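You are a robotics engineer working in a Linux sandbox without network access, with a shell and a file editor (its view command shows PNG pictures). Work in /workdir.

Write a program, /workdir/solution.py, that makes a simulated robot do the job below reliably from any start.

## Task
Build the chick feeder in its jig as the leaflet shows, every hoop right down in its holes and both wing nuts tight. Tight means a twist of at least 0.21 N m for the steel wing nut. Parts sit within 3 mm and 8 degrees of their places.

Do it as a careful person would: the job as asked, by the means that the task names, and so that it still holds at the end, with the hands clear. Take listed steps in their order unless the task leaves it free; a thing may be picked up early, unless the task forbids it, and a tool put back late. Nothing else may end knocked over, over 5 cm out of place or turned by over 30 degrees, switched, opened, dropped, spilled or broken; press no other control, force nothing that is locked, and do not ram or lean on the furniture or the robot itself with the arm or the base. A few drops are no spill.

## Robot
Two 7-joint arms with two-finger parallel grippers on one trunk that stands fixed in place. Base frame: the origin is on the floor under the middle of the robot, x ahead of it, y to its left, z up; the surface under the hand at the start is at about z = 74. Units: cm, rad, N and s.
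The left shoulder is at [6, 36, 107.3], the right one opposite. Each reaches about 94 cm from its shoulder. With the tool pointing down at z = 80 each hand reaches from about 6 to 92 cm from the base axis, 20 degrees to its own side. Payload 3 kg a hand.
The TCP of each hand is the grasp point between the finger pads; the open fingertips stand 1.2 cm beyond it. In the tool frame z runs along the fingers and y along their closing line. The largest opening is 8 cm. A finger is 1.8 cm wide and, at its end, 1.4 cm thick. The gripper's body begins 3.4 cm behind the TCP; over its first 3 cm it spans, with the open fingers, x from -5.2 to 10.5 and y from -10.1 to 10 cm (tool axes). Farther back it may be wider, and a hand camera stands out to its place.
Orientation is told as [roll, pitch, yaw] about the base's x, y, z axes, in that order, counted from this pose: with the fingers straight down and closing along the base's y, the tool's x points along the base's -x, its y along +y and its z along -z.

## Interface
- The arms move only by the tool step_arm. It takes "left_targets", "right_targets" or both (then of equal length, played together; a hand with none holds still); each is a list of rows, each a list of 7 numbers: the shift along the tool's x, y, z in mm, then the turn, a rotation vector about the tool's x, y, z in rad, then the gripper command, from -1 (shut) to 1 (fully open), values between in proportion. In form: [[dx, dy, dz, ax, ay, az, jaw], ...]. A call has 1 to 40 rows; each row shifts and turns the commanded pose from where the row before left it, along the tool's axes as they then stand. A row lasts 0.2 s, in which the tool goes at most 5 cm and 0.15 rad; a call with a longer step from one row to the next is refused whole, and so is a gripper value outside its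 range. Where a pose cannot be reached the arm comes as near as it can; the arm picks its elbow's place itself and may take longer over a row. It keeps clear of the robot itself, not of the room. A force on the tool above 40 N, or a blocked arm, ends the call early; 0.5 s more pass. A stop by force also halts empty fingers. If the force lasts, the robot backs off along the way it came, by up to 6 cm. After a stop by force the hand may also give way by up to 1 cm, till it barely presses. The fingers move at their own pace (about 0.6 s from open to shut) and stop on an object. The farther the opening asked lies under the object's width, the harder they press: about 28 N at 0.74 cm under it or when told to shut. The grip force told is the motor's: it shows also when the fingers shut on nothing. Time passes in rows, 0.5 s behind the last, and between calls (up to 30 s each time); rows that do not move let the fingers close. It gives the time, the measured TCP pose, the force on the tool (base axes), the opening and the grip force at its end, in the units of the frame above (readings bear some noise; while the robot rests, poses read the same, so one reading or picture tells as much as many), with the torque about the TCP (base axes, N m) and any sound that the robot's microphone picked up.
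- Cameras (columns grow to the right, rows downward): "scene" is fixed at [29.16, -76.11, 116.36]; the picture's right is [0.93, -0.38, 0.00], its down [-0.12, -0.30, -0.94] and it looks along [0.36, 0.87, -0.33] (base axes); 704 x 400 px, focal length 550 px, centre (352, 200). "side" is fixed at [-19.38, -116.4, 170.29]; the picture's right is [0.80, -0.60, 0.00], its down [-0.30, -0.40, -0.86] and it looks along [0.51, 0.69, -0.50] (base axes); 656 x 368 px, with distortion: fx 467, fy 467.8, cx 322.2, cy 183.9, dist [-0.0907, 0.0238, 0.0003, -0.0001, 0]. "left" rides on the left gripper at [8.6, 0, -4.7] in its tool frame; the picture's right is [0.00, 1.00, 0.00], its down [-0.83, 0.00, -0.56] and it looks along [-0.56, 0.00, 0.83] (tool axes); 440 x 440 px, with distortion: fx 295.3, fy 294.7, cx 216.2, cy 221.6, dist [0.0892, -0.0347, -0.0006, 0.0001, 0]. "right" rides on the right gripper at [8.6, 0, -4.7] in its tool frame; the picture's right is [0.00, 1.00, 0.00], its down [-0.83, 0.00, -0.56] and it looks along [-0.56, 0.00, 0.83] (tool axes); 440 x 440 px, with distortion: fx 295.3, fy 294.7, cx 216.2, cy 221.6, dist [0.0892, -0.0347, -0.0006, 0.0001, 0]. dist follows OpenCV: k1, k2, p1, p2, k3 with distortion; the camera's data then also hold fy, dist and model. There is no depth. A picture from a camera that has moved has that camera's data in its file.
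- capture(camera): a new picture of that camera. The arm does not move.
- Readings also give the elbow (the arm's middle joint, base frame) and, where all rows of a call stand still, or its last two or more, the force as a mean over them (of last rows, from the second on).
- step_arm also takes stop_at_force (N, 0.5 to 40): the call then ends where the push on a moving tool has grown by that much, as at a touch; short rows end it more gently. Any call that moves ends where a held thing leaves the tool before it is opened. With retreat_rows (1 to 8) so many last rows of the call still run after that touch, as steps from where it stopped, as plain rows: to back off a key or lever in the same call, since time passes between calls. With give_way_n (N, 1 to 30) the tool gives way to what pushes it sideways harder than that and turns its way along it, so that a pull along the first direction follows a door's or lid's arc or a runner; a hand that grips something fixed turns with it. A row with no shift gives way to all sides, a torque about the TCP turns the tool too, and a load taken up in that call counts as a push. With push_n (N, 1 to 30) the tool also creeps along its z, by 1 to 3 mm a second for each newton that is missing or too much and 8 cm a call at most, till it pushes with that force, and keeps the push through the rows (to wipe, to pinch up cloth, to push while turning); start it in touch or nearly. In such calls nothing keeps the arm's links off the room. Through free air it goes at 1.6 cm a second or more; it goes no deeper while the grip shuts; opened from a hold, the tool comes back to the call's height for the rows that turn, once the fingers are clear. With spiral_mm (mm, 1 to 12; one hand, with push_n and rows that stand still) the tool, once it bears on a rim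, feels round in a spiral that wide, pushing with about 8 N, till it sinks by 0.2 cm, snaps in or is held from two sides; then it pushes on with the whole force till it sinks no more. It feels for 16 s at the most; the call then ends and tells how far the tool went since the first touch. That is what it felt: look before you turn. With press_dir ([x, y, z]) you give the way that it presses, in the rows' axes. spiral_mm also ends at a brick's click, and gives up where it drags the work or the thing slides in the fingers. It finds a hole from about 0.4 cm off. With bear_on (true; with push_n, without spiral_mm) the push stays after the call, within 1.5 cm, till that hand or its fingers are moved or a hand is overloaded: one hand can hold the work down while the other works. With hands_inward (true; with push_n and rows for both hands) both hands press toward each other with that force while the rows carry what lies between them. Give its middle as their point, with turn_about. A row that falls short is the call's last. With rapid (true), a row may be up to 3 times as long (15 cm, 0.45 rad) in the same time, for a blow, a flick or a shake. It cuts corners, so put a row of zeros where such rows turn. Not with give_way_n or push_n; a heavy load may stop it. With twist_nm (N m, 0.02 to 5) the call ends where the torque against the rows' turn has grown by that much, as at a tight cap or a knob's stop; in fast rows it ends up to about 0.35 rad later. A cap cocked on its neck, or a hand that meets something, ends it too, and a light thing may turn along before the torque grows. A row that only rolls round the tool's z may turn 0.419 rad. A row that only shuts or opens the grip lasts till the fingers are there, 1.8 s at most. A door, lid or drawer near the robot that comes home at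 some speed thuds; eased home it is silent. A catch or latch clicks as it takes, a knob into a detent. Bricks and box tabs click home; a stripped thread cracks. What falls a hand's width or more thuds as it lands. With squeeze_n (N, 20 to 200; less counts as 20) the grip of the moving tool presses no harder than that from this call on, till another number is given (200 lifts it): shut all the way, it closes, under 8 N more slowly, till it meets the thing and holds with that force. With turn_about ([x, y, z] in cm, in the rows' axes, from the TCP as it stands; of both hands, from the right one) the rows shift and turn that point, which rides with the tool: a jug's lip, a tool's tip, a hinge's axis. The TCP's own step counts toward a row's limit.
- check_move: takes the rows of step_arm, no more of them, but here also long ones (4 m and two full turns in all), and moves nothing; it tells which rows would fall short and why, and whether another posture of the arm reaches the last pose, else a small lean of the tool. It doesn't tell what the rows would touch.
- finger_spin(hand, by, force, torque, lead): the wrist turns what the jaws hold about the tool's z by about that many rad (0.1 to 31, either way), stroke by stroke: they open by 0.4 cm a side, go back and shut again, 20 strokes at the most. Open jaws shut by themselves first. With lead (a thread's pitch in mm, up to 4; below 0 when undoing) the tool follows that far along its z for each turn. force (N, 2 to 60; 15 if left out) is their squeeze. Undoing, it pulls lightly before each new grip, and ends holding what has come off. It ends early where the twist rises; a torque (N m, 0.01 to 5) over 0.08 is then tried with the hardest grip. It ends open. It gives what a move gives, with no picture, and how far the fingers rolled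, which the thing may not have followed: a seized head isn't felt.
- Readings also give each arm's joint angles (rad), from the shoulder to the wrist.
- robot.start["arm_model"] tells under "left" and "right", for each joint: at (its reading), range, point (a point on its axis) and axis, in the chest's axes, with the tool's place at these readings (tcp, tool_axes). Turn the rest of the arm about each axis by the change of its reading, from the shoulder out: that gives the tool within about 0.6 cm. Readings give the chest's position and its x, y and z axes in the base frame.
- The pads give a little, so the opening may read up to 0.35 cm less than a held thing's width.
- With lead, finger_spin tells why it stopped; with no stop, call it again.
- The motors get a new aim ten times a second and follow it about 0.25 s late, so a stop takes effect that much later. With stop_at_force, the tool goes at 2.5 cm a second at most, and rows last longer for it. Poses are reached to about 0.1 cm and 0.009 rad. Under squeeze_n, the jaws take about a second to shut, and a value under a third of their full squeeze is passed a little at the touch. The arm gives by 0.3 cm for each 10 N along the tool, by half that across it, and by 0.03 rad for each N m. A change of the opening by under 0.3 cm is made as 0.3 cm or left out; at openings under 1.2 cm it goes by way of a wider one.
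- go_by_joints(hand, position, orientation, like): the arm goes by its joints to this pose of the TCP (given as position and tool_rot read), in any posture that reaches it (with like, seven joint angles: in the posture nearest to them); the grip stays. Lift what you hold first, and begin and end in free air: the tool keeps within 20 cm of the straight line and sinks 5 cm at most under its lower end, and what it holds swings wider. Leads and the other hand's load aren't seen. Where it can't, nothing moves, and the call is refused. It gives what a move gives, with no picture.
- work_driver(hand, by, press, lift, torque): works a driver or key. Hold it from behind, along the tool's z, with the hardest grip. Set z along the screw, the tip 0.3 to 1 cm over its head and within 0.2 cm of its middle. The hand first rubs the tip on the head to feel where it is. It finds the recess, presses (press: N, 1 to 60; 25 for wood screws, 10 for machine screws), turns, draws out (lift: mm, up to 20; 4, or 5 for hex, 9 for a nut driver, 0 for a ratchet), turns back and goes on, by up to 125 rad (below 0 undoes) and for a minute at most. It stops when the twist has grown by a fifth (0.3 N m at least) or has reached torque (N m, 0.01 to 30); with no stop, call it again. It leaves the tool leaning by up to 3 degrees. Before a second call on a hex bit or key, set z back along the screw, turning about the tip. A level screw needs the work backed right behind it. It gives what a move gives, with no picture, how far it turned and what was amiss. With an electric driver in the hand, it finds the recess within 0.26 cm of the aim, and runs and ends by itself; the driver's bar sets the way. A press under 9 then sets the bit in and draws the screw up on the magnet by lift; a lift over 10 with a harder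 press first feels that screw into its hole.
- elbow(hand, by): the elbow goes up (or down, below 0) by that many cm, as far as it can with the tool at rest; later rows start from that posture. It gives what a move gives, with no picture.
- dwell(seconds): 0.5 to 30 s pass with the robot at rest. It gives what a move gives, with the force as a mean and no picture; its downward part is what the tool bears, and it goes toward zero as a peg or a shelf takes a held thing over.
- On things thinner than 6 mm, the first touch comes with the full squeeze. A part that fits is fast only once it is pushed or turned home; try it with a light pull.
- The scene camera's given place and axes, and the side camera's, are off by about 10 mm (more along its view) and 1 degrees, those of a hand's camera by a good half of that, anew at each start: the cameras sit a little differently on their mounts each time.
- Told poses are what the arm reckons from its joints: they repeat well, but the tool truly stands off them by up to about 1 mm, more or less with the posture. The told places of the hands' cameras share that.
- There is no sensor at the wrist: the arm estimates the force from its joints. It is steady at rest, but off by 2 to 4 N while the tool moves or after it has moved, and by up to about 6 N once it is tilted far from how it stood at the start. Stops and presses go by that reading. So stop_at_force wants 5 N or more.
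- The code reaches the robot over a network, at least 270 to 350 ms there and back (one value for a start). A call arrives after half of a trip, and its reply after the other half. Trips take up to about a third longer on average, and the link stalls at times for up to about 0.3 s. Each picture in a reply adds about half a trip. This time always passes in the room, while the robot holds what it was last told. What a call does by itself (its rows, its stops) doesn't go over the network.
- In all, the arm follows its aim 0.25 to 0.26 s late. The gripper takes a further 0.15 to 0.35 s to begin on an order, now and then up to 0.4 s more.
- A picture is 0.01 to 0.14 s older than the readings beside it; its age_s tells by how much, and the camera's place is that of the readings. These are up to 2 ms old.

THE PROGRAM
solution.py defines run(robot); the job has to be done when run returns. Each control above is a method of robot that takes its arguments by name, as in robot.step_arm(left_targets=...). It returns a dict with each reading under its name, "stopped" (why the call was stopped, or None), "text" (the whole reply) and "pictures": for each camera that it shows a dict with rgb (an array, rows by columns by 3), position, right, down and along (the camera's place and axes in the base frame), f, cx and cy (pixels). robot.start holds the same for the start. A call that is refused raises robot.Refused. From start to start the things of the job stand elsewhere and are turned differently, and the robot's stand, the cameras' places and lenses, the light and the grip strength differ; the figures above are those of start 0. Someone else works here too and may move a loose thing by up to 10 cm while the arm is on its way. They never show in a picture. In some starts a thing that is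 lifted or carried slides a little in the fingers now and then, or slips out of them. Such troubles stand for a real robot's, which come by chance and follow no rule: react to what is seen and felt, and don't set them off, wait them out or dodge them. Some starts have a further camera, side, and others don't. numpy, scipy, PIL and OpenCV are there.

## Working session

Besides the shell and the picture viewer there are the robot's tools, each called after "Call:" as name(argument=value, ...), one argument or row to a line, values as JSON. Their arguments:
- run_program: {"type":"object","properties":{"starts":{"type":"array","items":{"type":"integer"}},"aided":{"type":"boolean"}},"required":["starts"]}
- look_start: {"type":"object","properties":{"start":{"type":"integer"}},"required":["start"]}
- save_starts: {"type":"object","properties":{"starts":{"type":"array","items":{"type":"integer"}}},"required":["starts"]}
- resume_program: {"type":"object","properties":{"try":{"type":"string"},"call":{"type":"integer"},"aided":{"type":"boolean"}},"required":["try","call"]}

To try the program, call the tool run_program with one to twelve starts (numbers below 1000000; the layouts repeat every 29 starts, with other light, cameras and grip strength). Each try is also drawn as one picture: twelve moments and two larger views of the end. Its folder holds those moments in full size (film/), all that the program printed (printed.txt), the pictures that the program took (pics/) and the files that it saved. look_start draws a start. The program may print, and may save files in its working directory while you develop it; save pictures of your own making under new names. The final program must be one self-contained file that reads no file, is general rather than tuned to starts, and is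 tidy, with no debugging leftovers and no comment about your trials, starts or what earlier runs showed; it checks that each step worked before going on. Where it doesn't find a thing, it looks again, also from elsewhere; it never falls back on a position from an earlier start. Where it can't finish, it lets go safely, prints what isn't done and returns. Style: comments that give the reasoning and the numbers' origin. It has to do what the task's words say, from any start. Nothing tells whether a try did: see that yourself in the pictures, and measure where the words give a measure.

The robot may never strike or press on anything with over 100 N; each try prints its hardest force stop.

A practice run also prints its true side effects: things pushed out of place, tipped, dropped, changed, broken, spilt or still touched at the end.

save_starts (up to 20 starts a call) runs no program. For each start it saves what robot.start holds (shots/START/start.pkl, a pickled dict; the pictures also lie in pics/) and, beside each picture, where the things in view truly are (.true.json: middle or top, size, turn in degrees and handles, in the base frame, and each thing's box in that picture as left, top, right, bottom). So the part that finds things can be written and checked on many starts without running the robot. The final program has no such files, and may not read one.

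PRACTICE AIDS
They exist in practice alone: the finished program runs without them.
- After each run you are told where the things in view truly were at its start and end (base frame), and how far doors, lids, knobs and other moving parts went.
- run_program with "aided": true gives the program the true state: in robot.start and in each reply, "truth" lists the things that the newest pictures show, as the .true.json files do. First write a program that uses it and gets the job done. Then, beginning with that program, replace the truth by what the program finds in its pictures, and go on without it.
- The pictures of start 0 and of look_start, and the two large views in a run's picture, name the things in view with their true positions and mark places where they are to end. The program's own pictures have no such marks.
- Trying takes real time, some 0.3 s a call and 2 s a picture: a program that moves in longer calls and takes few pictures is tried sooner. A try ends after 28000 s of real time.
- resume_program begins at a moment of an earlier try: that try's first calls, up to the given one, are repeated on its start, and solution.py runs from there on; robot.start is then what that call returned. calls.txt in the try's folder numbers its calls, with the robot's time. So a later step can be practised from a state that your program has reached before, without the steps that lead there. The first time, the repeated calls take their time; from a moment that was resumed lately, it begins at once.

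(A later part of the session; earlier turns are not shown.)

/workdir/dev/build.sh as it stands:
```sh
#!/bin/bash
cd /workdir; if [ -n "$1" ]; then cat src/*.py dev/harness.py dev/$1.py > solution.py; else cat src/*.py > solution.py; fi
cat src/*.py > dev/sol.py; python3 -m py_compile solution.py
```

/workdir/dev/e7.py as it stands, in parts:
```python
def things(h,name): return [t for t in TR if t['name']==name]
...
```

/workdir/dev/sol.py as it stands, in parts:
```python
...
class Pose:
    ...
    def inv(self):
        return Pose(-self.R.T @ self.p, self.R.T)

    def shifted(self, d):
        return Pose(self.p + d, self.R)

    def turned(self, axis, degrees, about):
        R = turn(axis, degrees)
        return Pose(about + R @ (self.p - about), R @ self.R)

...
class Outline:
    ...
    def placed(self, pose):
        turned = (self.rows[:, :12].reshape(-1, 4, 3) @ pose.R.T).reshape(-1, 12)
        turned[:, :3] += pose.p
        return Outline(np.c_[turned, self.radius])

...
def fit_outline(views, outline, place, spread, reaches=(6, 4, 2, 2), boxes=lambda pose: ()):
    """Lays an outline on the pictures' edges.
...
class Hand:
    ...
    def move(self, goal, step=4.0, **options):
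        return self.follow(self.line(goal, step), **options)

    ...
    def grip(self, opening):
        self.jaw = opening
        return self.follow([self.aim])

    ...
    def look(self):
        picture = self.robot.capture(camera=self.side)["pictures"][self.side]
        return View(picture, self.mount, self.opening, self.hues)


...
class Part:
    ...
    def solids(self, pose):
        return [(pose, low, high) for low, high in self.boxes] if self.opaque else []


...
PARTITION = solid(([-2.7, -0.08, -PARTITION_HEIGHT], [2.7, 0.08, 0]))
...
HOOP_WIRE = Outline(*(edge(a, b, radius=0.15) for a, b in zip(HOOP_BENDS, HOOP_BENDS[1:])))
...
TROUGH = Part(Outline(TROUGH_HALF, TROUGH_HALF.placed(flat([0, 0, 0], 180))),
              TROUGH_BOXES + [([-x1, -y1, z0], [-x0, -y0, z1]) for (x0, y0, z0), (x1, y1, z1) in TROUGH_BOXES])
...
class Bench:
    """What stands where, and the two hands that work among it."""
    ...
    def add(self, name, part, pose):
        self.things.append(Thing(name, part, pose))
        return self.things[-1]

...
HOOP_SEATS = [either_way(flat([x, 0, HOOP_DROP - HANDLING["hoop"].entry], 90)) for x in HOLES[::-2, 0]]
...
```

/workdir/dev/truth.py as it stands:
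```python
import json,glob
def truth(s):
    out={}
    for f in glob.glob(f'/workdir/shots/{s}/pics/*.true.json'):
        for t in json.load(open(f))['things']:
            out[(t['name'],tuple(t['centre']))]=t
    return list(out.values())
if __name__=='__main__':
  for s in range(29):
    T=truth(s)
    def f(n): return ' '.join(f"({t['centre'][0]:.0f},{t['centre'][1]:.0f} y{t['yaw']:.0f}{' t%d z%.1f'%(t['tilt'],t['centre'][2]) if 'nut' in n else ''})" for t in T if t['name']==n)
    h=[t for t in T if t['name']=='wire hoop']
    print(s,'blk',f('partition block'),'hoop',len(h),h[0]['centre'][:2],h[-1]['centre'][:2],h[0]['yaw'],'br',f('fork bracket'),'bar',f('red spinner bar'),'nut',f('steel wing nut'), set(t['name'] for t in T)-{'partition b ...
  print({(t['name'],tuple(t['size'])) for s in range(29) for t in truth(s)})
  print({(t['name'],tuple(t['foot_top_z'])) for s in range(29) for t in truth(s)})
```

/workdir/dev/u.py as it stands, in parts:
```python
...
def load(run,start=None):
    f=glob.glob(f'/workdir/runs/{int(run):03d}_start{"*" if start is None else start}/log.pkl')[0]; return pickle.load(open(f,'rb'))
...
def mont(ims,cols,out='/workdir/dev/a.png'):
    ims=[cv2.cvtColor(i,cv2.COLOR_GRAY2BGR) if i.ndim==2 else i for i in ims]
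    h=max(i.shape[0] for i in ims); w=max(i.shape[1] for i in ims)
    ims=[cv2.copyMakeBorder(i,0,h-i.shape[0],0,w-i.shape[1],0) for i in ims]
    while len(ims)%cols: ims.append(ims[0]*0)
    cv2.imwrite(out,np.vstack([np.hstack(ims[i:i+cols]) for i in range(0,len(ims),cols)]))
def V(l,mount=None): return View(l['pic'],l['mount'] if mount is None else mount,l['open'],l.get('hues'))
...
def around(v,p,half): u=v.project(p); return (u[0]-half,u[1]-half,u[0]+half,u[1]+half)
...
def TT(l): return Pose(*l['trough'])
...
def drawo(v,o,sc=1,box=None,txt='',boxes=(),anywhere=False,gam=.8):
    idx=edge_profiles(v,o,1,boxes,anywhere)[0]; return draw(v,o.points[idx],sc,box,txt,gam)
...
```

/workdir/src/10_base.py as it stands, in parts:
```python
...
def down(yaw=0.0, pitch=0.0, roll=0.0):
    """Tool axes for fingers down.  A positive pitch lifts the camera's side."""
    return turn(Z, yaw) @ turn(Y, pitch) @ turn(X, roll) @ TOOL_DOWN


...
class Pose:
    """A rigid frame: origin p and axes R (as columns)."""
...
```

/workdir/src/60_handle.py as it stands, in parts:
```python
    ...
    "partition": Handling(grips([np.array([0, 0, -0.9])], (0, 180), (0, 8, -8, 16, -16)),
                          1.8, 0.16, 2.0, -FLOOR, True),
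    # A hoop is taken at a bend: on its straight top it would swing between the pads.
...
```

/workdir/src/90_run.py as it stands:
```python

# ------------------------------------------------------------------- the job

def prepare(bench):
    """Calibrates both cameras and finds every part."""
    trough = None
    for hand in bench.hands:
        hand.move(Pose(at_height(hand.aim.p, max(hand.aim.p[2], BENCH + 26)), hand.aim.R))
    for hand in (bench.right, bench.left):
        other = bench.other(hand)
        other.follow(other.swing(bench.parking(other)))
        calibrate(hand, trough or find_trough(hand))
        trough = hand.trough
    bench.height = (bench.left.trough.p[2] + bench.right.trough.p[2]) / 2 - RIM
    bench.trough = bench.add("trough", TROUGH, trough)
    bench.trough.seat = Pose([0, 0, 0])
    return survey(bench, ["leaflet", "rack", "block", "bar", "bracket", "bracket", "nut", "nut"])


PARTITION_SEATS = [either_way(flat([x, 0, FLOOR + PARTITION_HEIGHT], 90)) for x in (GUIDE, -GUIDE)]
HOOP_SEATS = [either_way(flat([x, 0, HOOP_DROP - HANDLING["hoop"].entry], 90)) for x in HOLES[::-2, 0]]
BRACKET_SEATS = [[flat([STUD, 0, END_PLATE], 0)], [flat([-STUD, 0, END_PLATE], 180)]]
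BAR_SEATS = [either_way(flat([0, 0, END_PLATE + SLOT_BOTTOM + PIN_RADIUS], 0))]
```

```bash
cd /workdir && sed -i 's/PARTITION_SEATS = \[either_way(flat(\[x, 0, FLOOR + PARTITION_HEIGHT\], 90))/PARTITION_SEATS = [either_way(flat([x, 0, FLOOR + 0.28 + PARTITION_HEIGHT], 90))/' src/90_run.py && sed -i 's/1.8, 0.16, 2.0, -FLOOR, True)/1.8, 0.16, 2.0, -FLOOR - 0.28, True)/' src/60_handle.py && dev/build.sh e10
```

```text
(no output)
```

Call:
run_program(
  starts=[5,12],
  aided=true,
)

```text
start 5: the program ran to its end; ended at 526 s after 312 calls; force stops 0; side effects: none; picture: runs/015_start5/film.png
truly, at the start (base frame, cm): trough partition middle [56.9, 28.3, 77.2], turned -123.0 degrees; trough partition middle [54.7, 24.9, 77.2], turned -123.0 degrees; wire hoop middle [75.7, 20.4, 77.5], turned -95.0 degrees; wire hoop middle [75.4, 17.2, 77.5], turned -95.0 degrees; wire hoop middle [75.2, 14.0, 77.5], turned -95.0 degrees; wire hoop middle [74.9, 10.8, 77.5], turned -95.0 degrees; wire hoop middle [74.6, 7.6, 77.5], turned -95.0 degrees; wire hoop middle [74.4, 4.5, 77.5], turned -95.0 degrees; wire hoop middle [74.1, 1.2, 77.5], turned -95.0 degrees; wire hoop middle [73.9, -1.9, 77.5], turned -95.0 degrees; fork bracket middle [45.0, -21.7, 80.2], turned -158.0 degrees; fork bracket middle [52.6, -46.6, 80.2], turned -77.0 degrees; red spinner bar middle [78.2, -24.4, 74.8], turned -90.0 degrees; steel wing nut middle [71.5, -22.7, 74.7], turned -70.0 degrees; steel wing nut middle [72.8, -16.4, 74.7], turned -134.0 degrees; partition block middle [55.8, 26.6, 75.0], turned -123.0 degrees
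truly, at the end (base frame, cm): trough partition middle [59.1, -12.5, 78.1], turned -90.0 degrees; trough partition middle [59.1, -1.3, 78.1], turned -90.0 degrees; wire hoop middle [59.1, 2.6, 80.9], turned -90.0 degrees; wire hoop middle [59.1, -0.2, 80.9], turned -90.0 degrees; wire hoop middle [59.1, -3.0, 80.9], turned -90.0 degrees; wire hoop middle [59.1, -5.8, 80.9], turned -90.0 degrees; wire hoop middle [59.1, -8.6, 80.9], turned -90.0 degrees; wire hoop middle [59.0, -11.4, 80.9], turned -90.0 degrees; wire hoop middle [59.1, -14.2, 80.9], turned -90.0 degrees; wire hoop middle [73.9, -1.4, 77.4], turned -95.0 degrees; fork bracket middle [45.0, -21.7, 80.2], turned -158.0 degrees; fork bracket middle [52.6, -46.6, 80.2], turned -77.0 degrees; red spinner bar middle [78.2, -24.4, 74.8], turned -90.0 degrees; steel wing nut middle [71.5, -22.7, 74.7], turned -70.0 degrees; steel wing nut middle [72.8, -16.4, 74.7], turned -134.0 degrees; partition block middle [55.8, 26.5, 75.0], turned -125.0 degrees
missing []
trying again: the hoop is not where it was
TROUBLE there is no hoop left to be seen

start 12: the program ran to its end; ended at 431 s after 241 calls; force stops 0; side effects: feeder wall0 is still touched; picture: runs/015_start12/film.png
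truly, at the start (base frame, cm): trough partition middle [57.1, 25.6, 77.2], turned -126.0 degrees; trough partition middle [54.7, 22.4, 77.2], turned -126.0 degrees; wire hoop middle [72.1, 21.0, 77.5], turned -79.0 degrees; wire hoop middle [72.7, 17.8, 77.5], turned -79.0 degrees; wire hoop middle [73.3, 14.6, 77.5], turned -79.0 degrees; wire hoop middle [73.8, 11.5, 77.5], turned -79.0 degrees; wire hoop middle [74.4, 8.3, 77.5], turned -79.0 degrees; wire hoop middle [75.0, 5.3, 77.5], turned -79.0 degrees; wire hoop middle [75.6, 2.0, 77.5], turned -79.0 degrees; wire hoop middle [76.2, -1.0, 77.5], turned -79.0 degrees; fork bracket middle [48.7, -18.2, 80.2], turned 134.0 degrees; fork bracket middle [54.5, -35.4, 80.2], turned -39.0 degrees; red spinner bar middle [79.3, -19.3, 74.8], turned -99.0 degrees; steel wing nut middle [68.2, -19.3, 74.7], turned -102.0 degrees; steel wing nut middle [72.8, -17.5, 74.7], turned -98.0 degrees; partition block middle [55.9, 24.0, 75.0], turned -126.0 degrees
truly, at the end (base frame, cm): trough partition middle [40.1, 42.1, 101.6], turned -90.0 degrees; trough partition middle [59.0, -1.4, 78.1], turned -90.0 degrees; wire hoop middle [72.1, 21.0, 77.5], turned -79.0 degrees; wire hoop middle [72.7, 17.8, 77.5], turned -79.0 degrees; wire hoop middle [73.3, 14.6, 77.5], turned -79.0 degrees; wire hoop middle [73.8, 11.5, 77.5], turned -79.0 degrees; wire hoop middle [74.4, 8.3, 77.5], turned -79.0 degrees; wire hoop middle [75.0, 5.3, 77.5], turned -79.0 degrees; wire hoop middle [75.6, 2.0, 77.5], turned -79.0 degrees; wire hoop middle [76.2, -1.0, 77.5], turned -79.0 degrees; fork bracket middle [48.7, -18.2, 80.2], turned 134.0 degrees; fork bracket middle [54.5, -35.4, 80.2], turned -39.0 degrees; red spinner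 bar middle [79.3, -19.3, 74.8], turned -99.0 degrees; steel wing nut middle [68.2, -19.3, 74.7], turned -102.0 degrees; steel wing nut middle [72.8, -17.5, 74.7], turned -98.0 degrees; partition block middle [55.9, 24.0, 75.0], turned -128.0 degrees
missing []
TROUBLE the partition would not go into its place
```

```bash
cd /workdir; cat runs/015_start5/notes.txt | cut -c1-200 | sed -n '19,200p' | grep -v "trough right\|trough left"; echo; grep -v "trough right\|trough left" runs/015_start12/notes.txt | sed -n '19,60p'; ls runs/015_start5
```

```text
  91 #24 nut [ 72.4   -16.8    74.078] 30.0
  91 #24 plan partition left [54.8 24.9 79.7] pitch 0 yaw -33
 100 #26 resight partition 0.96 63 moved [-0.3   0.08  0.  ] 1.7
 106 #27 resight partition 0.87 47 moved [-0.04 -0.    0.  ] 1.0
 122 #29 hold partition 0.67 [-0.08  0.   -0.06] [ 0.5  0.1 -0.1]
 127 #29 probe [0. 0. 0.] False 0.46 F [-0.9  1.9  2.3]
 133 #29 home False -0.01 F [-0.9  1.9  5.2]
 133 #31 hold partition 0.73 [0.09 0.   0.  ] [-0.2 -0.6  0.1]
 133 #31 gap 0.11 [0.06 0.   0.01]
 138 #31 plan partition left [57.  28.3 79.7] pitch 0 yaw -33
 146 #33 resight partition 0.99 69 moved [-0.34 -0.01  0.  ] 1.9
 151 #34 resight partition 0.96 46 moved [-0.  0.  0.] 0.0
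 165 #36 hold partition 0.72 [-0.1   0.01 -0.09] [0.3 0.3 0.2]
 170 #36 probe [0. 0. 0.] False 0.43 F [0.4 1.4 1.2]
 176 #36 home True 0.03 F [0.1 0.1 2.7]
 176 #38 hold partition 0.59 [ 0.39 -0.   -0.02] [-0.1 -2.   0.1]
 176 #38 gap 0.56 [ 0.38 -0.02  0.02]
 180 #40 hold partition 0.74 [-0.33  0.    0.05] [-0.1  2.5 -0. ]
 186 #40 probe [0. 0. 0.] False 0.46 F [0.6 1.5 1. ]
 191 #40 home True 0.06 F [-0.4  1.7  2. ]
 191 #42 hold partition 0.61 [ 0.03 -0.   -0.07] [ 0.1 -2.3 -0. ]
 191 #42 gap 0.23 [ 0.02 -0.05  0.01]
 196 #42 plan hoop left [75.7 20.5 80.3] pitch 0 yaw -5
 204 #44 resight hoop 0.91 35 moved [-0.18 -0.06  0.  ] 1.0
 210 #45 resight hoop 0.86 13 moved [-0.01  0.    0.  ] 0.1
 221 #47 hold hoop 0.86 [-0.08  0.01 -0.01] [ 0.9 -1.7  0.1]
 226 #47 probe [0. 0. 0.] False 0.44 F [0.5 1.5 1.2]
 229 #47 home True 0.16 F [1.4 1.  2.2]
 230 #49 hold hoop 0.87 [ 0.05  0.   -0.09] [-0.1  0.4 -0.1]
 236 #49 probe [0. 0. 0.] False 0.40 F [0.5 2.1 0.9]
 238 #49 home True 0.06 F [-0.3  0.2  2.4]
 238 #51 hold hoop 0.84 [ 0.06 -0.   -0.05] [0.1 0.6 0. ]
 238 #51 gap 0.06 [ 0.01 -0.05  0.01]
 243 #51 plan hoop left [75.4 17.2 80.3] pitch 0 yaw -5
 250 #53 resight hoop 0.90 32 moved [-0.17 -0.1   0.  ] 1.1
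 256 #54 resight hoop 0.88 13 moved [ 0.01 -0.    0.  ] 0.2
 267 #56 hold hoop 0.90 [ 0.16  0.01 -0.08] [ 0.  -2.8 -0. ]
 272 #56 probe [0. 0. 0.] False 0.46 F [0.3 2.  1. ]
 275 #56 home True 0.25 F [-0.2  1.   1.8]
 277 #58 hold hoop 0.88 [-0.15  0.01 -0.22] [ 0.3 -1.7  0. ]
 282 #58 probe [0. 0. 0.] False 0.43 F [1.2 0.4 1.9]
 285 #58 home False -0.04 F [-0.5  1.9  7.3]
 285 #60 hold hoop 0.86 [ 0.02 -0.    0.02] [-0.1 -0.5  0. ]
 285 #60 gap 0.08 [-0.06 -0.03 -0.02]
 290 #60 plan hoop left [75.2 14.  80.3] pitch 0 yaw -5
 297 #62 resight hoop 0.93 33 moved [-0.16 -0.12  0.  ] 1.2
 302 #63 resight hoop 0.93 13 moved [-0. -0.  0.] 0.2
 314 #65 hold hoop 0.90 [ 0.07 -0.    0.1 ] [-0.3 -0.3  0.1]
 319 #65 probe [0. 0. 0.] False 0.44 F [1.2 1.4 0.3]
 322 #65 home True 0.21 F [-0.2  0.7  1.1]
 323 #67 hold hoop 0.90 [-0.06  0.01 -0.09] [ 0.1 -0.5 -0. ]
 331 #67 probe [0. 0. 0.] False 0.46 F [0.2 2.5 0.5]
 334 #67 home True 0.14 F [1.8 2.1 0.6]
 334 #69 hold hoop 0.80 [ 0.03  0.   -0.16] [ 0.1 -0.8  0. ]
 334 #69 gap 0.10 [-0.04 -0.03 -0.02]
 339 #69 plan hoop left [75.  10.8 80.3] pitch 0 yaw -5
 347 #71 resight hoop 0.92 33 moved [-0.18 -0.11  0.  ] 1.2
 356 #72 resight hoop 0.92 12 moved [-0.01 -0.    0.  ] 0.2
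 367 #74 hold hoop 0.91 [0.08 0.01 0.06] [ 0.2 -0.2  0. ]
 372 #74 probe [0. 0. 0.] False 0.55 F [1.9 0.2 1.4]
 375 #74 home True 0.18 F [2.3 1.4 1.7]
 377 #76 hold hoop 0.91 [-0.06  0.   -0.18] [ 0.  -0.9 -0. ]
 382 #76 probe [0. 0. 0.] False 0.43 F [0.1 0.5 1.7]
 385 #76 home True 0.03 F [-1.2  1.5  2.9]
 385 #78 hold hoop 0.83 [-0.02  0.01 -0.03] [ 0.1 -1.   0. ]
 385 #78 gap 0.12 [-0.05 -0.02 -0.  ]
 389 #78 plan hoop left [74.7  7.6 80.3] pitch 0 yaw -5
 396 #80 resight hoop 0.88 33 moved [-0.22 -0.1   0.  ] 1.7
 404 #81 resight hoop 0.88 13 moved [-0.01  0.01  0.  ] 0.5
 416 #83 hold hoop 0.93 [-0.06  0.01  0.02] [ 0.1 -0.5  0.1]
 421 #83 probe [0. 0. 0.] False 0.46 F [1.2 1.9 0.4]
 424 #83 home True 0.14 F [0.8 0.4 2. ]
 424 #85 hold hoop 0.82 [ 0.01 -0.   -0.13] [-0.1 -0.6 -0. ]
 424 #85 gap 0.07 [-0.03  0.02  0.03]
 428 #85 plan hoop left [74.5  4.5 80.3] pitch 0 yaw -5
 434 #87 resight hoop 0.91 32 moved [-0.16 -0.03  0.  ] 1.3
 440 #88 resight hoop 0.91 13 moved [-0.  0.  0.] 0.1
 451 #90 hold hoop 0.92 [-0.04  0.02 -0.08] [ 1.  -0.5  0.2]
 457 #90 probe [0. 0. 0.] False 0.42 F [-0.5  1.2  0.3]
 460 #90 home False 0.10 F [-1.6  0.4  5.3]
 460 #92 hold hoop 0.83 [-0.01 -0.   -0.06] [ 0.1 -1.3  0.1]
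 460 #92 gap 0.16 [-0.05 -0.06  0.06]
 465 #92 plan hoop left [74.2  1.2 80.3] pitch 0 yaw -5
 473 #94 resight hoop 0.90 33 moved [-0.19 -0.09  0.  ] 2.5
 479 #95 resight hoop 0.91 13 moved [ 0. -0.  0.] 0.1
 491 #97 hold hoop 0.88 [ 0.04  0.   -0.03] [-0.2  0.5  0.2]
 496 #97 probe [0. 0. 0.] False 0.39 F [0.1 0.5 1.5]
 498 #97 home False 0.07 F [-2.7  0.7  8.2]
 498 #99 hold hoop 0.80 [-0.06  0.   -0.05] [ 0.1 -0.8  0.1]
 498 #99 gap 0.11 [-0.09  0.01  0.04]
 503 #99 plan hoop right [73.9 -1.8 80.3] pitch 0 yaw -5
 513 #101 resight hoop 0.37 35 moved [-0.07  0.31  0.  ] 2.9

  98 #24 nut [ 68.4   -19.2    74.029] 90.0
  98 #24 plan partition left [54.8 22.4 79.6] pitch 0 yaw -36
 108 #26 resight partition 0.95 77 moved [-0.25  0.17  0.  ] 1.0
 114 #27 resight partition 0.91 22 moved [-0.  0.  0.] 0.0
 129 #29 hold partition 0.67 [-0.13 -0.01 -0.09] [-0.2  0.4 -0.1]
 134 #29 probe [0. 0. 0.] False 0.51 F [ 0.8 -1.2  1.8]
 140 #29 home True 0.03 F [-1.2 -1.6  1.4]
 140 #31 hold partition 0.72 [ 0.02  0.   -0.21] [ 0.2 -3.2 -0.1]
 140 #31 gap 0.42 [ 0.01  0.02 -0.16]
 145 #33 hold partition 0.65 [-0.02 -0.    0.17] [-0.1  2.7 -0. ]
 152 #33 probe [0. 0. 0.] False 0.44 F [-0.6 -1.5  3.8]
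 158 #33 home False -0.02 F [-2.6 -0.4  9.3]
 158 #35 hold partition 0.74 [-0.02 -0.   -0.02] [ 0.  -0.8 -0. ]
 158 #35 gap 0.11 [ 0.02  0.06 -0.01]
 163 #35 plan partition left [57.2 25.6 79.6] pitch 0 yaw -36
 170 #37 resight partition 0.95 75 moved [-0.25  0.18  0.  ] 1.6
 176 #38 resight partition 0.80 22 moved [ 0.01 -0.01  0.  ] 0.2
 189 #40 hold partition 0.61 [-0.11 -0.01 -0.1 ] [-0.1  0.8 -0.1]
 195 #40 probe [0. 0. 0.] False 0.48 F [-0.2 -0.1  2.4]
 201 #40 home True 0.04 F [-1.5 -1.2  3.2]
 201 #42 hold partition 0.47 [ 0.41  0.   -0.16] [ 0.2 -1.6 -0. ]
 201 #42 gap 0.62 [ 0.44  0.05 -0.1 ]
 205 #44 hold partition 0.61 [-0.39 -0.01  0.17] [-0.1  1.6 -0. ]
 211 #46 hold partition 0.56 [ 0.08 -0.   -0.04] [0.  0.3 0. ]
 217 #46 probe [0. 0. 0.] False 0.43 F [-1.3 -1.1  2.3]
 222 #46 home False -0.01 F [-2.7  1.5  7.6]
 222 #48 hold partition 0.52 [ 0.38 -0.   -0.11] [-0.1 -1.   0. ]
 222 #48 gap 0.51 [ 0.45  0.03 -0.1 ]
 227 #50 hold partition 0.51 [ 0.08 -0.01  0.07] [-0.   1.1 -0.2]
 234 #50 probe [0.09 0.   0.  ] True -0.01 F [-0.8 -0.5  1.3]
 236 #52 hold partition 0.57 [-0.48 -0.    0.09] [-0.  -0.1  0. ]
 242 #54 hold partition 0.63 [-0.04  0.   -0.06] [ 0.4 -0.8 -0. ]
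 249 #54 probe [0.045 0.078 0.   ] False 0.44 F [-0.8 -0.9  1.6]
 254 #54 home False -0.04 F [-2.7 -2.   6.4]
 254 #56 hold partition 0.50 [ 0.39 -0.   -0.16] [ 0.1 -1.9 -0. ]
 254 #56 gap 0.68 [ 0.49 -0.03 -0.18]
 259 #58 hold partition 0.48 [ 0.27 -0.02  0.16] [-0.1  1.9 -0.3]
 268 #58 probe [-0.045  0.078  0.   ] True -0.01 F [-1.6 -0.5  3.1]
 269 #60 hold partition 0.40 [-0.   -0.01  0.04] [ 0.3  0.9 -0.1]
 278 #60 probe [-0.09  0.    0.  ] True -0.09 F [-0.5 -2.2  2.7]
 279 #62 hold partition 0.42 [-0.07 -0.01 -0.02] [-0.2  0.1 -0.2]
 285 #62 probe [-0.045 -0.078  0.   ] True -0.07 F [-2.1 -1.6  3.4]
calls.txt
film
film.png
log.pkl
notes.txt
pics
printed.txt
solution.py
```

View /workdir/runs/015_start5/film.png

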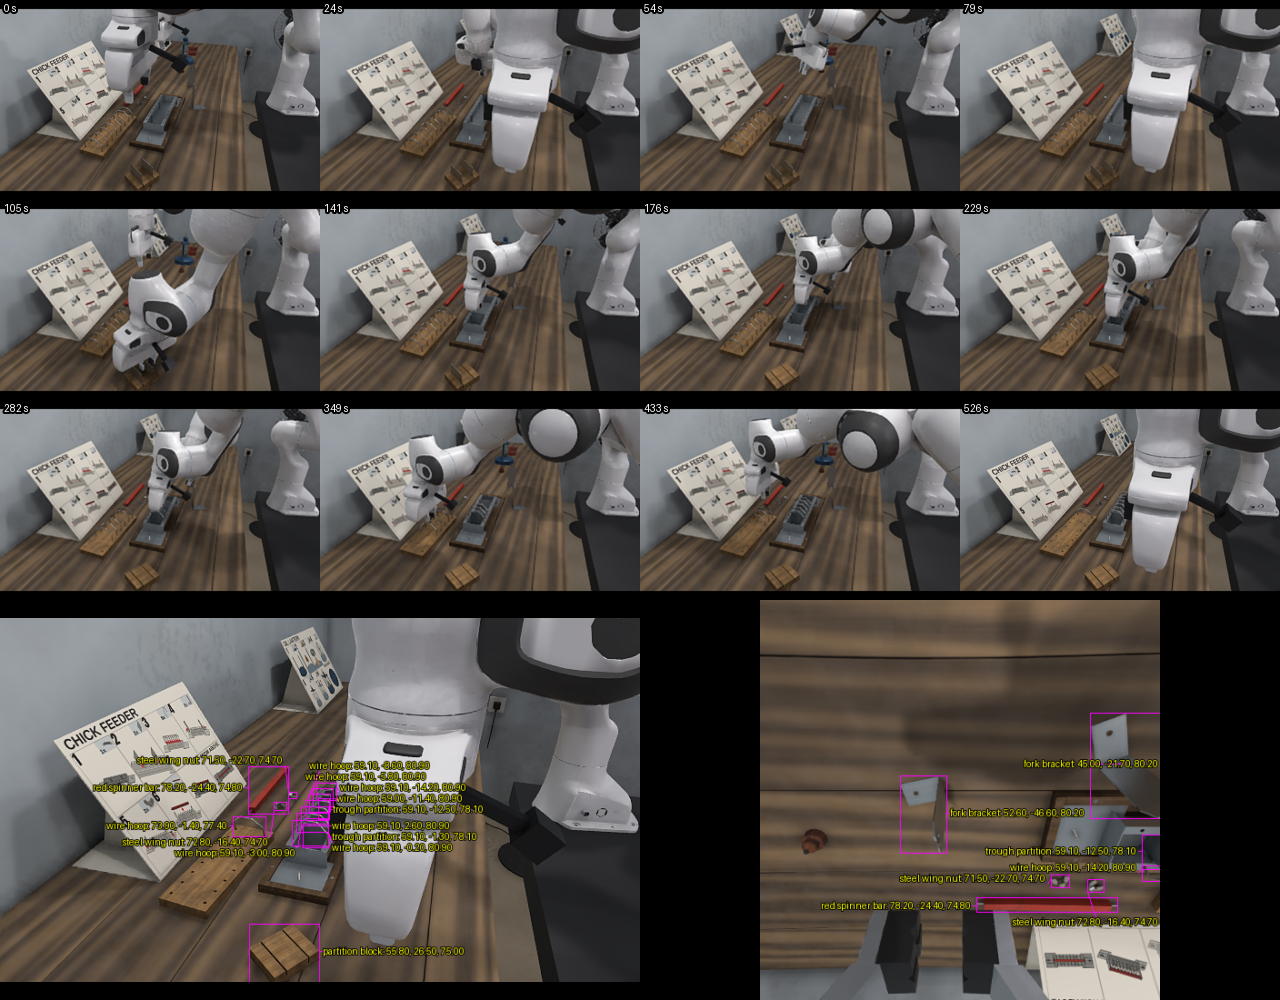

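```bash
cd /workdir/dev && cat > t.py <<'E'
from u import *
L=load(15,12)
ims=[]
for i in (39,40,41,42,43,44):
    l=L[i]; v=V(l); 
    h=L[i] if L[i]['hold'] else L[i-1]
    P=Pose(h['p'],h['R'])@Pose(*h['hold'][1:])
    t=[t for t in l['truth'] if t['name']=='trough partition'] if l['truth'] else []
    print(i,l['side'],P.p,[(x['centre'],x.get('tilt')) for x in t])
    ims.append(drawo(v,PARTITION.outline.placed(P),2.2,around(v,P([0,0,-2.4]),95),str(i)))
mont([ims[i] for i in (0,2,4,1,3,5)],3)
print(L[40]['truth'][0])
E
python3 t.py
```

```text
39 left [ 59.053 -12.531  84.859] [([59.2, -12.6, 82.4], 0), ([59.1, -1.4, 78.1], 0)]
40 right [ 59.053 -12.531  84.859] [([59.2, -12.6, 82.4], 0), ([59.1, -1.4, 78.1], 0)]
41 left [ 59.066 -12.574  80.438] [([59.1, -12.6, 78.1], 1), ([59.1, -1.4, 78.1], 0)]
42 right [ 59.066 -12.574  80.438] [([59.1, -12.6, 78.1], 1), ([59.1, -1.4, 78.1], 0)]
43 left [ 58.558 -12.565  84.707] [([59.0, -12.6, 82.5], 1), ([59.1, -1.4, 78.1], 0)]
44 right [ 58.558 -12.565  84.707] [([59.0, -12.6, 82.5], 1), ([59.1, -1.4, 78.1], 0)]
{'name': 'trough partition', 'centre': [59.2, -12.6, 82.4], 'size': [0.2, 5.4, 4.8], 'yaw': -90.0, 'tilt': 0, 'foot_top_z': [80.0, 84.9]}
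```

View /workdir/dev/a.png

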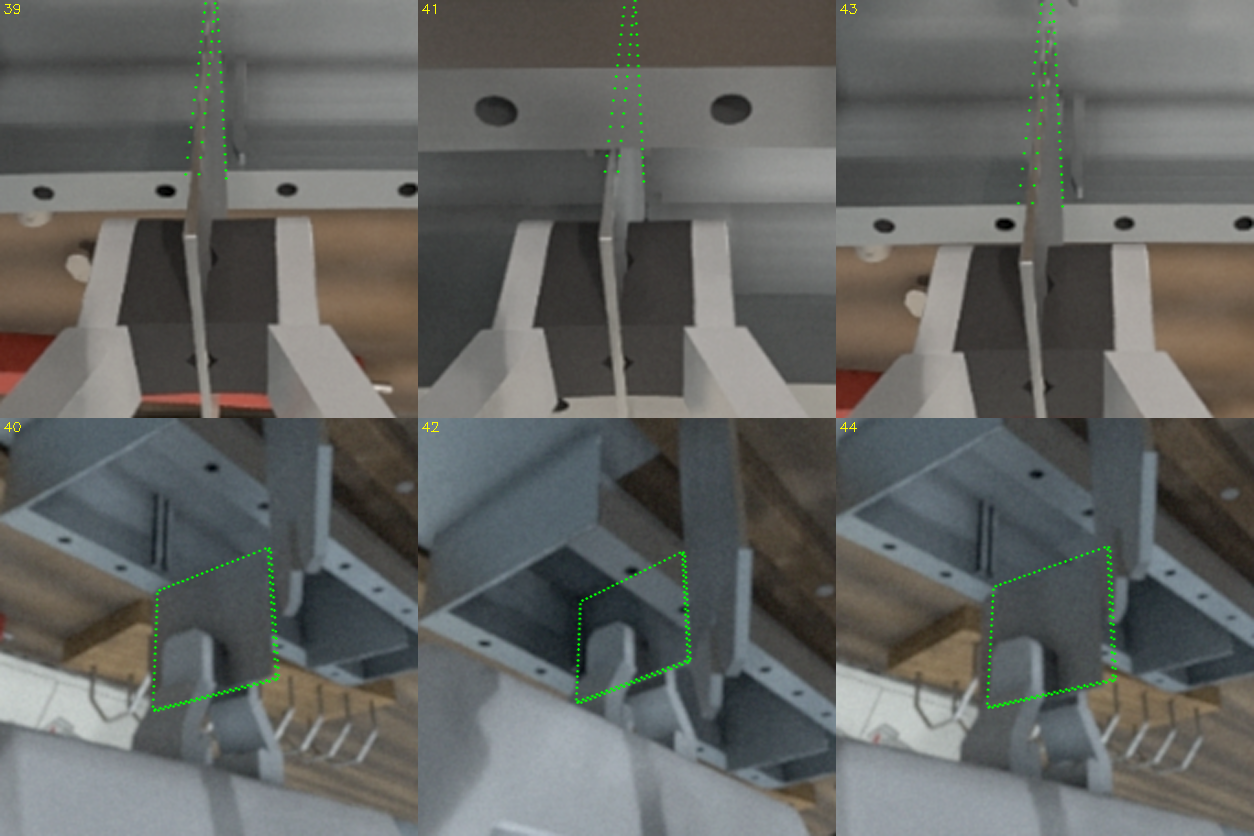

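```bash
cd /workdir/dev && cat > t.py <<'E'
from u import *
L=load(15,5)
last=None
for i,l in enumerate(L):
    if i<40 or not l['truth']: continue
    t=sorted([t for t in l['truth'] if t['name']=='wire hoop'],key=lambda t:(t['centre'][0]>66,-t['centre'][1]))
    s=' '.join(f"{'R' if x['centre'][0]>66 else 'T'}{x['centre'][1]:.1f}:{x['tilt']}" for x in t)
    if i%3==0 or i>92: print(i,l['side'][0],l['tag'][:5],int(l['t']),s)
E
python3 t.py
```

```text
42 r measu 163 R20.4:1 R17.2:1 R14.0:1 R10.8:1 R7.6:1 R4.5:1 R1.2:1 R-1.9:1
45 l pick 209 R20.4:1 R17.2:1 R14.0:1 R10.8:1 R7.6:1 R4.5:1 R1.2:1 R-1.9:1
48 l measu 230 T3.0:1 R17.2:1 R14.0:1 R10.8:1 R7.6:1 R4.5:1 R1.2:1 R-1.9:1
51 r measu 219 T2.9:1 R17.2:1 R14.0:1 R10.8:1 R7.6:1 R4.5:1 R1.2:1 R-1.9:1
54 l pick 255 T2.7:6 R17.2:1 R14.0:1 R10.8:1 R7.6:1 R4.5:1 R1.2:1 R-1.9:1
57 l measu 277 T2.6:6 T0.1:1 R14.0:1 R10.8:1 R7.6:1 R4.5:1 R1.2:1 R-1.9:1
60 r measu 266 T2.6:6 T0.1:1 R14.0:1 R10.8:1 R7.6:1 R4.5:1 R1.2:1 R-1.9:1
63 l pick 302 T2.6:8 T-0.2:6 R14.0:1 R10.8:1 R7.6:1 R4.5:1 R1.2:1 R-1.9:1
66 l measu 323 T2.6:8 T-0.2:6 T-2.7:0 R10.8:1 R7.6:1 R4.5:1 R1.2:1 R-1.9:1
69 r measu 312 T2.6:8 T-0.2:6 T-2.7:1 R10.8:1 R7.6:1 R4.5:1 R1.2:1 R-1.9:1
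72 l pick 355 T2.6:8 T-0.2:6 T-3.0:8 R10.8:1 R7.6:1 R4.5:1 R1.2:1 R-1.9:1
75 l measu 376 T2.6:8 T-0.2:6 T-3.0:8 T-5.5:1 R7.6:1 R4.5:1 R1.2:1 R-1.9:1
78 r measu 365 T2.6:8 T-0.2:6 T-3.0:8 T-5.5:1 R7.6:1 R4.5:1 R1.2:1 R-1.9:1
81 l pick 404 T2.6:8 T-0.2:6 T-3.0:8 T-5.8:8 R7.6:1 R4.5:1 R1.2:1 R-1.9:1
84 l measu 423 T2.6:8 T-0.2:6 T-3.0:8 T-5.8:8 T-8.3:1 R4.5:1 R1.2:1 R-1.9:1
87 l pick 434 T2.6:8 T-0.2:6 T-3.0:8 T-5.8:8 T-8.6:8 R4.5:1 R1.2:1 R-1.9:1
90 r measu 449 T2.6:8 T-0.2:6 T-3.0:8 T-5.8:8 T-8.6:8 T-11.2:1 R1.2:1 R-1.9:1
93 l pick 471 T2.6:8 T-0.2:6 T-3.0:8 T-5.8:8 T-8.6:8 T-11.4:8 R1.2:1 R-1.9:1
94 l pick 473 T2.6:8 T-0.2:6 T-3.0:8 T-5.8:8 T-8.6:8 T-11.4:8 R1.2:1 R-1.9:1
95 l pick 479 T2.6:8 T-0.2:6 T-3.0:8 T-5.8:8 T-8.6:8 T-11.4:8 R1.2:1 R-1.9:1
96 l measu 490 T2.6:8 T-0.2:6 T-3.0:8 T-5.8:8 T-8.6:8 T-11.4:8 T-13.9:1 R-1.4:13
97 r measu 489 T2.6:8 T-0.2:6 T-3.0:8 T-5.8:8 T-8.6:8 T-11.4:8 T-13.9:1 R-1.4:13
98 l measu 498 T2.6:8 T-0.2:6 T-3.0:8 T-5.8:8 T-8.6:8 T-11.4:8 T-13.9:1 R-1.4:13
99 r measu 489 T2.6:8 T-0.2:6 T-3.0:8 T-5.8:8 T-8.6:8 T-11.4:8 T-13.9:1 R-1.4:13
100 r pick 510 T2.6:8 T-0.2:6 T-3.0:8 T-5.8:8 T-8.6:8 T-11.4:8 T-14.2:8 R-1.4:13
101 r pick 513 T2.6:8 T-0.2:6 T-3.0:8 T-5.8:8 T-8.6:8 T-11.4:8 T-14.2:8 R-1.4:13
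102 l overv 520 T2.6:8 T-0.2:6 T-3.0:8 T-5.8:8 T-8.6:8 T-11.4:8 T-14.2:8 R-1.4:13
103 l overv 522 T2.6:8 T-0.2:6 T-3.0:8 T-5.8:8 T-8.6:8 T-11.4:8 T-14.2:8 R-1.4:13
```

```bash
cd /workdir && cat >> dev/harness.py <<'E'

# ---- checkpoints for resume_program
MARKS=[]
def _pp(P): return None if P is None else (P.p.tolist(),P.R.tolist())
def _pq(P): return None if P is None else Pose(*P)
def _pname(part): return next(k for k,v in globals().items() if v is part)
def mark(B,label):
    T=B.things; ix=lambda t: None if t is None or t not in T else T.index(t)
    MARKS.append(dict(label=label,t=NOW[0],height=B.height,things=[(t.name,_pname(t.part),_pp(t.pose),ix(t.holder),_pp(t.seat),getattr(t,'tight',False)) for t in T],
      hands=[dict(mount=h.mount.tolist(),trough=_pp(h.trough),hues=None if h.hues is None else [x.tolist() for x in h.hues],aim=_pp(h.aim),jaw=h.jaw,held=ix(h.held),hold=_pp(h.hold)) for h in B.hands]))
def restore(robot,S):
    B=Bench(robot); B.height=S['height']
    for n,p,P,_,seat,tight in S['things']: t=B.add(n,globals()[p],_pq(P)); t.seat=_pq(seat); t.tight=tight
    for t,row in zip(B.things,S['things']): t.holder=None if row[3] is None else B.things[row[3]]
    B.trough=next(t for t in B.things if t.name=='trough')
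    for h,d in zip(B.hands,S['hands']):
        h.mount=np.array(d['mount']); h.trough=_pq(d['trough']); h.hues=[np.array(x) for x in d['hues']]; h.aim=_pq(d['aim']); h.jaw=d['jaw']
        h.held=None if d['held'] is None else B.things[d['held']]; h.hold=_pq(d['hold'])
    return B
_dump2=dump
def dump():
    _dump2(); pickle.dump(MARKS,open('marks.pkl','wb'))
def truths(h,name): return [t for t in (h.truth or []) if name in t['name']]
E
cat > dev/state.py <<'E'
"""state.py run start [label-index]: lists marks with their call numbers, or writes dev/st.py"""
import sys,pickle,glob,re
d=glob.glob(f'/workdir/runs/{int(sys.argv[1]):03d}*_start{sys.argv[2]}')[0]
M=pickle.load(open(d+'/marks.pkl','rb'))
calls=[l for l in open(d+'/calls.txt')]
def callno(t):
    best=None
    for l in calls:
        m=re.match(r'\s*(\d+)\D+?([\d.]+)',l)
        if m and float(m.group(2))<=t+0.051: best=int(m.group(1))
    return best
if len(sys.argv)<4:
    print(' | '.join(f"{i}:{m['label']}@{callno(m['t'])}" for i,m in enumerate(M)))
else:
    m=M[int(sys.argv[3])]; open('/workdir/dev/st.py','w').write('STATE='+repr(m).replace('np.float64','float')+'\n'); print(d,m['label'],'call',callno(m['t']),m['t'])
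E
touch dev/st.py
cat > dev/build.sh <<'E'
#!/bin/bash
cd /workdir; if [ -n "$1" ]; then cat src/*.py dev/harness.py dev/st.py dev/$1.py > solution.py; else cat src/*.py | grep -v '^ *\(note\|mark\)(' > solution.py; fi
cat src/*.py > dev/sol.py; python3 -m py_compile solution.py
E
head -3 runs/015_start5/calls.txt; grep -n " 23[6-9]\.\| 24[0-3]\." runs/015_start5/calls.txt | cut -c1-150
cd dev; cat > t.py <<'E'
from u import *
L=load(15,5)
for idx in ((96,),(98,),(97,),(99,),(104,105)):
  vs=[V(L[i]) for i in idx]; T=TT(L[idx[0]]); out=[]
  for k in range(6):
    seat=HOOP_SEATS[k][0]
    def place(v): return (T@seat).shifted(v[1]*T.R[:,0]).turned(T.R[:,1],-7+v[0],T(seat.p)-5.6*Z)
    P,sh=fit_outline(vs,HOOP_WIRE,place,np.array([3,.1]),(5,3,2,1.5),lambda p:TROUGH.solids(T))
    q=T.inv()@P; out.append('%.1f/%.2f(%.2f)'%(np.degrees(np.arctan2(q.R[0,2],q.R[2,2])),q([0,0,-5.6])[0]-seat.p[0],sh))
  print(idx,out)
print([ (t['tilt']) for s in range(29) for t in truth(s) if 'hoop' in t['name']][::4])
E
python3 t.py
```

```text
1 0.9 s step_arm
2 1.9 s step_arm
3 4.0 s step_arm
134:134 238.5 s step_arm
135:135 238.8 s capture
136:136 239.3 s capture
137:137 240.8 s step_arm
138:138 242.8 s step_arm
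(96,) ['-7.0/0.00(0.00)', '-7.0/0.00(0.00)', '-7.0/0.00(0.00)', '-7.8/0.07(0.81)', '-7.6/0.08(0.96)', '-7.5/0.06(0.91)']
(98,) ['-7.0/0.00(0.00)', '-7.0/0.00(0.00)', '-7.0/0.00(0.00)', '-7.0/0.00(0.00)', '-7.6/0.06(0.91)', '-7.3/0.05(0.95)']
(97,) ['-4.5/0.04(0.72)', '-3.9/0.03(0.81)', '-5.3/0.01(0.91)', '-5.5/0.03(0.80)', '-5.7/0.04(0.57)', '-5.3/0.04(0.61)']
(99,) ['-4.7/0.03(0.74)', '-4.2/0.02(0.81)', '-5.7/0.02(0.80)', '-5.5/0.02(0.56)', '-5.9/0.02(0.60)', '-5.9/0.04(0.64)']Traceback (most recent call last):
  File "/workdir/dev/t.py", line 4, in <module>
    vs=[V(L[i]) for i in idx]; T=TT(L[idx[0]]); out=[]
          ~^^^
IndexError: list index out of range
```

```bash
cd /workdir/dev && cat > t.py <<'E'
from u import *
L=load(15,5)
l,r=L[50],L[51]
print(l['side'],r['side'],l['t'])
pp=lambda a:(np.array(a[0]).tolist(),np.array(a[1]).tolist())
S=dict(height=74.05,things=[('trough','TROUGH',pp(l['trough']),None,([0,0,0],np.eye(3).tolist()),False),('hoop','HOOP',pp(l['trough']),None,None,False)],
 hands=[dict(mount=x['mount'].tolist(),trough=pp(x['trough']),hues=[h.tolist() for h in x['hues']],aim=pp(x['aim']),jaw=j,held=h,hold=None if h is None else pp(x['hold'][1:])) for x,j,h in ((l,0.,1),(r,8.,None))])
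open('st.py','w').write('STATE='+repr(S)+'\n')
print([ (t['tilt']) for s in range(29) for t in truth(s) if 'hoop' in t['name']][::8])
E
python3 t.py
cat > e11.py <<'E'
def main(robot):
    B=restore(robot,STATE); h=B.left; T=h.trough; seat=HOOP_SEATS[0][0]
    if (T@seat).R[:,0]@(h.pose@h.hold).R[:,0]<0: seat=HOOP_SEATS[0][1]
    base=Pose(h.pose.p,down(T.yaw-90)); ax=T.R[:,0]
    base=base.shifted(ax*((T(seat.p)-base.p)@ax))
    def tr():
        h.look(); t=[t for t in truths(h,'hoop') if t['centre'][0]<66]
        return '%s,%.1f'%(t[0]['tilt'],t[0]['centre'][1]) if t else '?'
    def trial(name,tip,top,push,op,lift=True):
        h.grip(0)
        if lift:
            h.move(base.shifted(.5*Z+tip*ax),.3); h.move(base.shifted(tip*ax-push*Z),.25)
        h.move(base.shifted(top*ax-push*Z)); out=[tr()]; F=h.force
        h.grip(op); out.append(tr())
        for s in (2,5,15): robot.dwell(seconds=s); out.append(tr())
        print(name,tip,top,push,op,'F',F,'y %.2f'%((h.pose.p-base.p)@ax),out)
    trial('asis',0,0,0,2.0,False)
    trial('a',0,0,-.15,2.0)
    trial('b',0,0,.15,2.0)
    trial('c',.12,.12,0,2.0)
    trial('d',.2,.25,0,2.0)
    trial('e',-.2,-.25,0,2.0)
    trial('f',.25,.3,-.2,2.0)
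    trial('g',0,0,0,0.7)
    trial('h',0,.08,0,0.7)
    h.grip(2); robot.dwell(seconds=5); print(tr())
E
cd ..; dev/build.sh e11
```

```text
left right 238.5
[1, 1, 1, 1, 1, 1, 1, 1, 1, 1, 1, 1, 1, 1, 1, 1, 1, 1, 1, 1, 1, 1, 1, 1, 1, 1, 1, 1, 1]
```

Call:
resume_program(
  try="runs/015_start5",
  call=136,
  aided=true,
)

```text
start 5: the program ran to its end; ended at 546 s after 118 calls; force stops 0; side effects: none; picture: runs/016_start5/film.png
truly, at the start (base frame, cm): trough partition middle [56.9, 28.3, 77.2], turned -123.0 degrees; trough partition middle [54.7, 24.9, 77.2], turned -123.0 degrees; wire hoop middle [75.7, 20.4, 77.5], turned -95.0 degrees; wire hoop middle [75.4, 17.2, 77.5], turned -95.0 degrees; wire hoop middle [75.2, 14.0, 77.5], turned -95.0 degrees; wire hoop middle [74.9, 10.8, 77.5], turned -95.0 degrees; wire hoop middle [74.6, 7.6, 77.5], turned -95.0 degrees; wire hoop middle [74.4, 4.5, 77.5], turned -95.0 degrees; wire hoop middle [74.1, 1.2, 77.5], turned -95.0 degrees; wire hoop middle [73.9, -1.9, 77.5], turned -95.0 degrees; fork bracket middle [45.0, -21.7, 80.2], turned -158.0 degrees; fork bracket middle [52.6, -46.6, 80.2], turned -77.0 degrees; red spinner bar middle [78.2, -24.4, 74.8], turned -90.0 degrees; steel wing nut middle [71.5, -22.7, 74.7], turned -70.0 degrees; steel wing nut middle [72.8, -16.4, 74.7], turned -134.0 degrees; partition block middle [55.8, 26.6, 75.0], turned -123.0 degrees
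truly, at the end (base frame, cm): trough partition middle [59.1, -12.5, 78.1], turned -90.0 degrees; trough partition middle [59.1, -1.3, 78.1], turned -90.0 degrees; wire hoop middle [59.0, 3.0, 80.9], turned -90.0 degrees; wire hoop middle [75.4, 17.2, 77.5], turned -95.0 degrees; wire hoop middle [75.2, 14.0, 77.5], turned -95.0 degrees; wire hoop middle [74.9, 10.8, 77.5], turned -95.0 degrees; wire hoop middle [74.6, 7.6, 77.5], turned -95.0 degrees; wire hoop middle [74.4, 4.5, 77.5], turned -95.0 degrees; wire hoop middle [74.1, 1.2, 77.5], turned -95.0 degrees; wire hoop middle [73.9, -1.9, 77.5], turned -95.0 degrees; fork bracket middle [45.0, -21.7, 80.2], turned -158.0 degrees; fork bracket middle [52.6, -46.6, 80.2], turned -77.0 degrees; red spinner bar middle [78.2, -24.4, 74.8], turned -90.0 degrees; steel wing nut middle [71.5, -22.7, 74.7], turned -70.0 degrees; steel wing nut middle [72.8, -16.4, 74.7], turned -134.0 degrees; feeder trough middle [59.0, -6.9, 77.3], turned -90.0 degrees
asis 0 0 0 2.0 F [0.  0.4 3.1] y 0.01 ['1,2.8', '8,3.2', '8,3.2', '8,3.2', '8,3.2']
a 0 0 -0.15 2.0 F [1.7 1.5 1.6] y 0.03 ['1,2.9', '8,3.2', '8,3.2', '8,3.2', '8,3.2']
b 0 0 0.15 2.0 F [-0.5  2.1  8.8] y -0.03 ['0,2.8', '8,3.2', '8,3.2', '8,3.2', '8,3.2']
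c 0.12 0.12 0 2.0 F [-0.1  1.1  3. ] y 0.13 ['1,3.0', '1,3.0', '1,3.0', '1,3.0', '1,3.0']
d 0.2 0.25 0 2.0 F [ 1.8 -0.9  1.9] y 0.33 ['1,3.0', '3,3.1', '3,3.1', '3,3.1', '3,3.1']
e -0.2 -0.25 0 2.0 F [0.8 4.3 0. ] y -0.21 ['1,2.7', '1,2.7', '1,2.7', '1,2.7', '1,2.7']
f 0.25 0.3 -0.2 2.0 F [-0.2 -1.4  1.7] y 0.41 ['2,3.0', '8,3.2', '8,3.2', '8,3.2', '8,3.2']
g 0 0 0 0.7 F [-0.8  2.1  7. ] y -0.01 ['0,2.9', '2,2.9', '2,2.9', '2,2.9', '2,2.9']
h 0 0.08 0 0.7 F [1.7 0.8 5.9] y 0.09 ['0,2.9', '2,3.0', '2,3.0', '2,3.0', '2,3.0']
2,3.0
```

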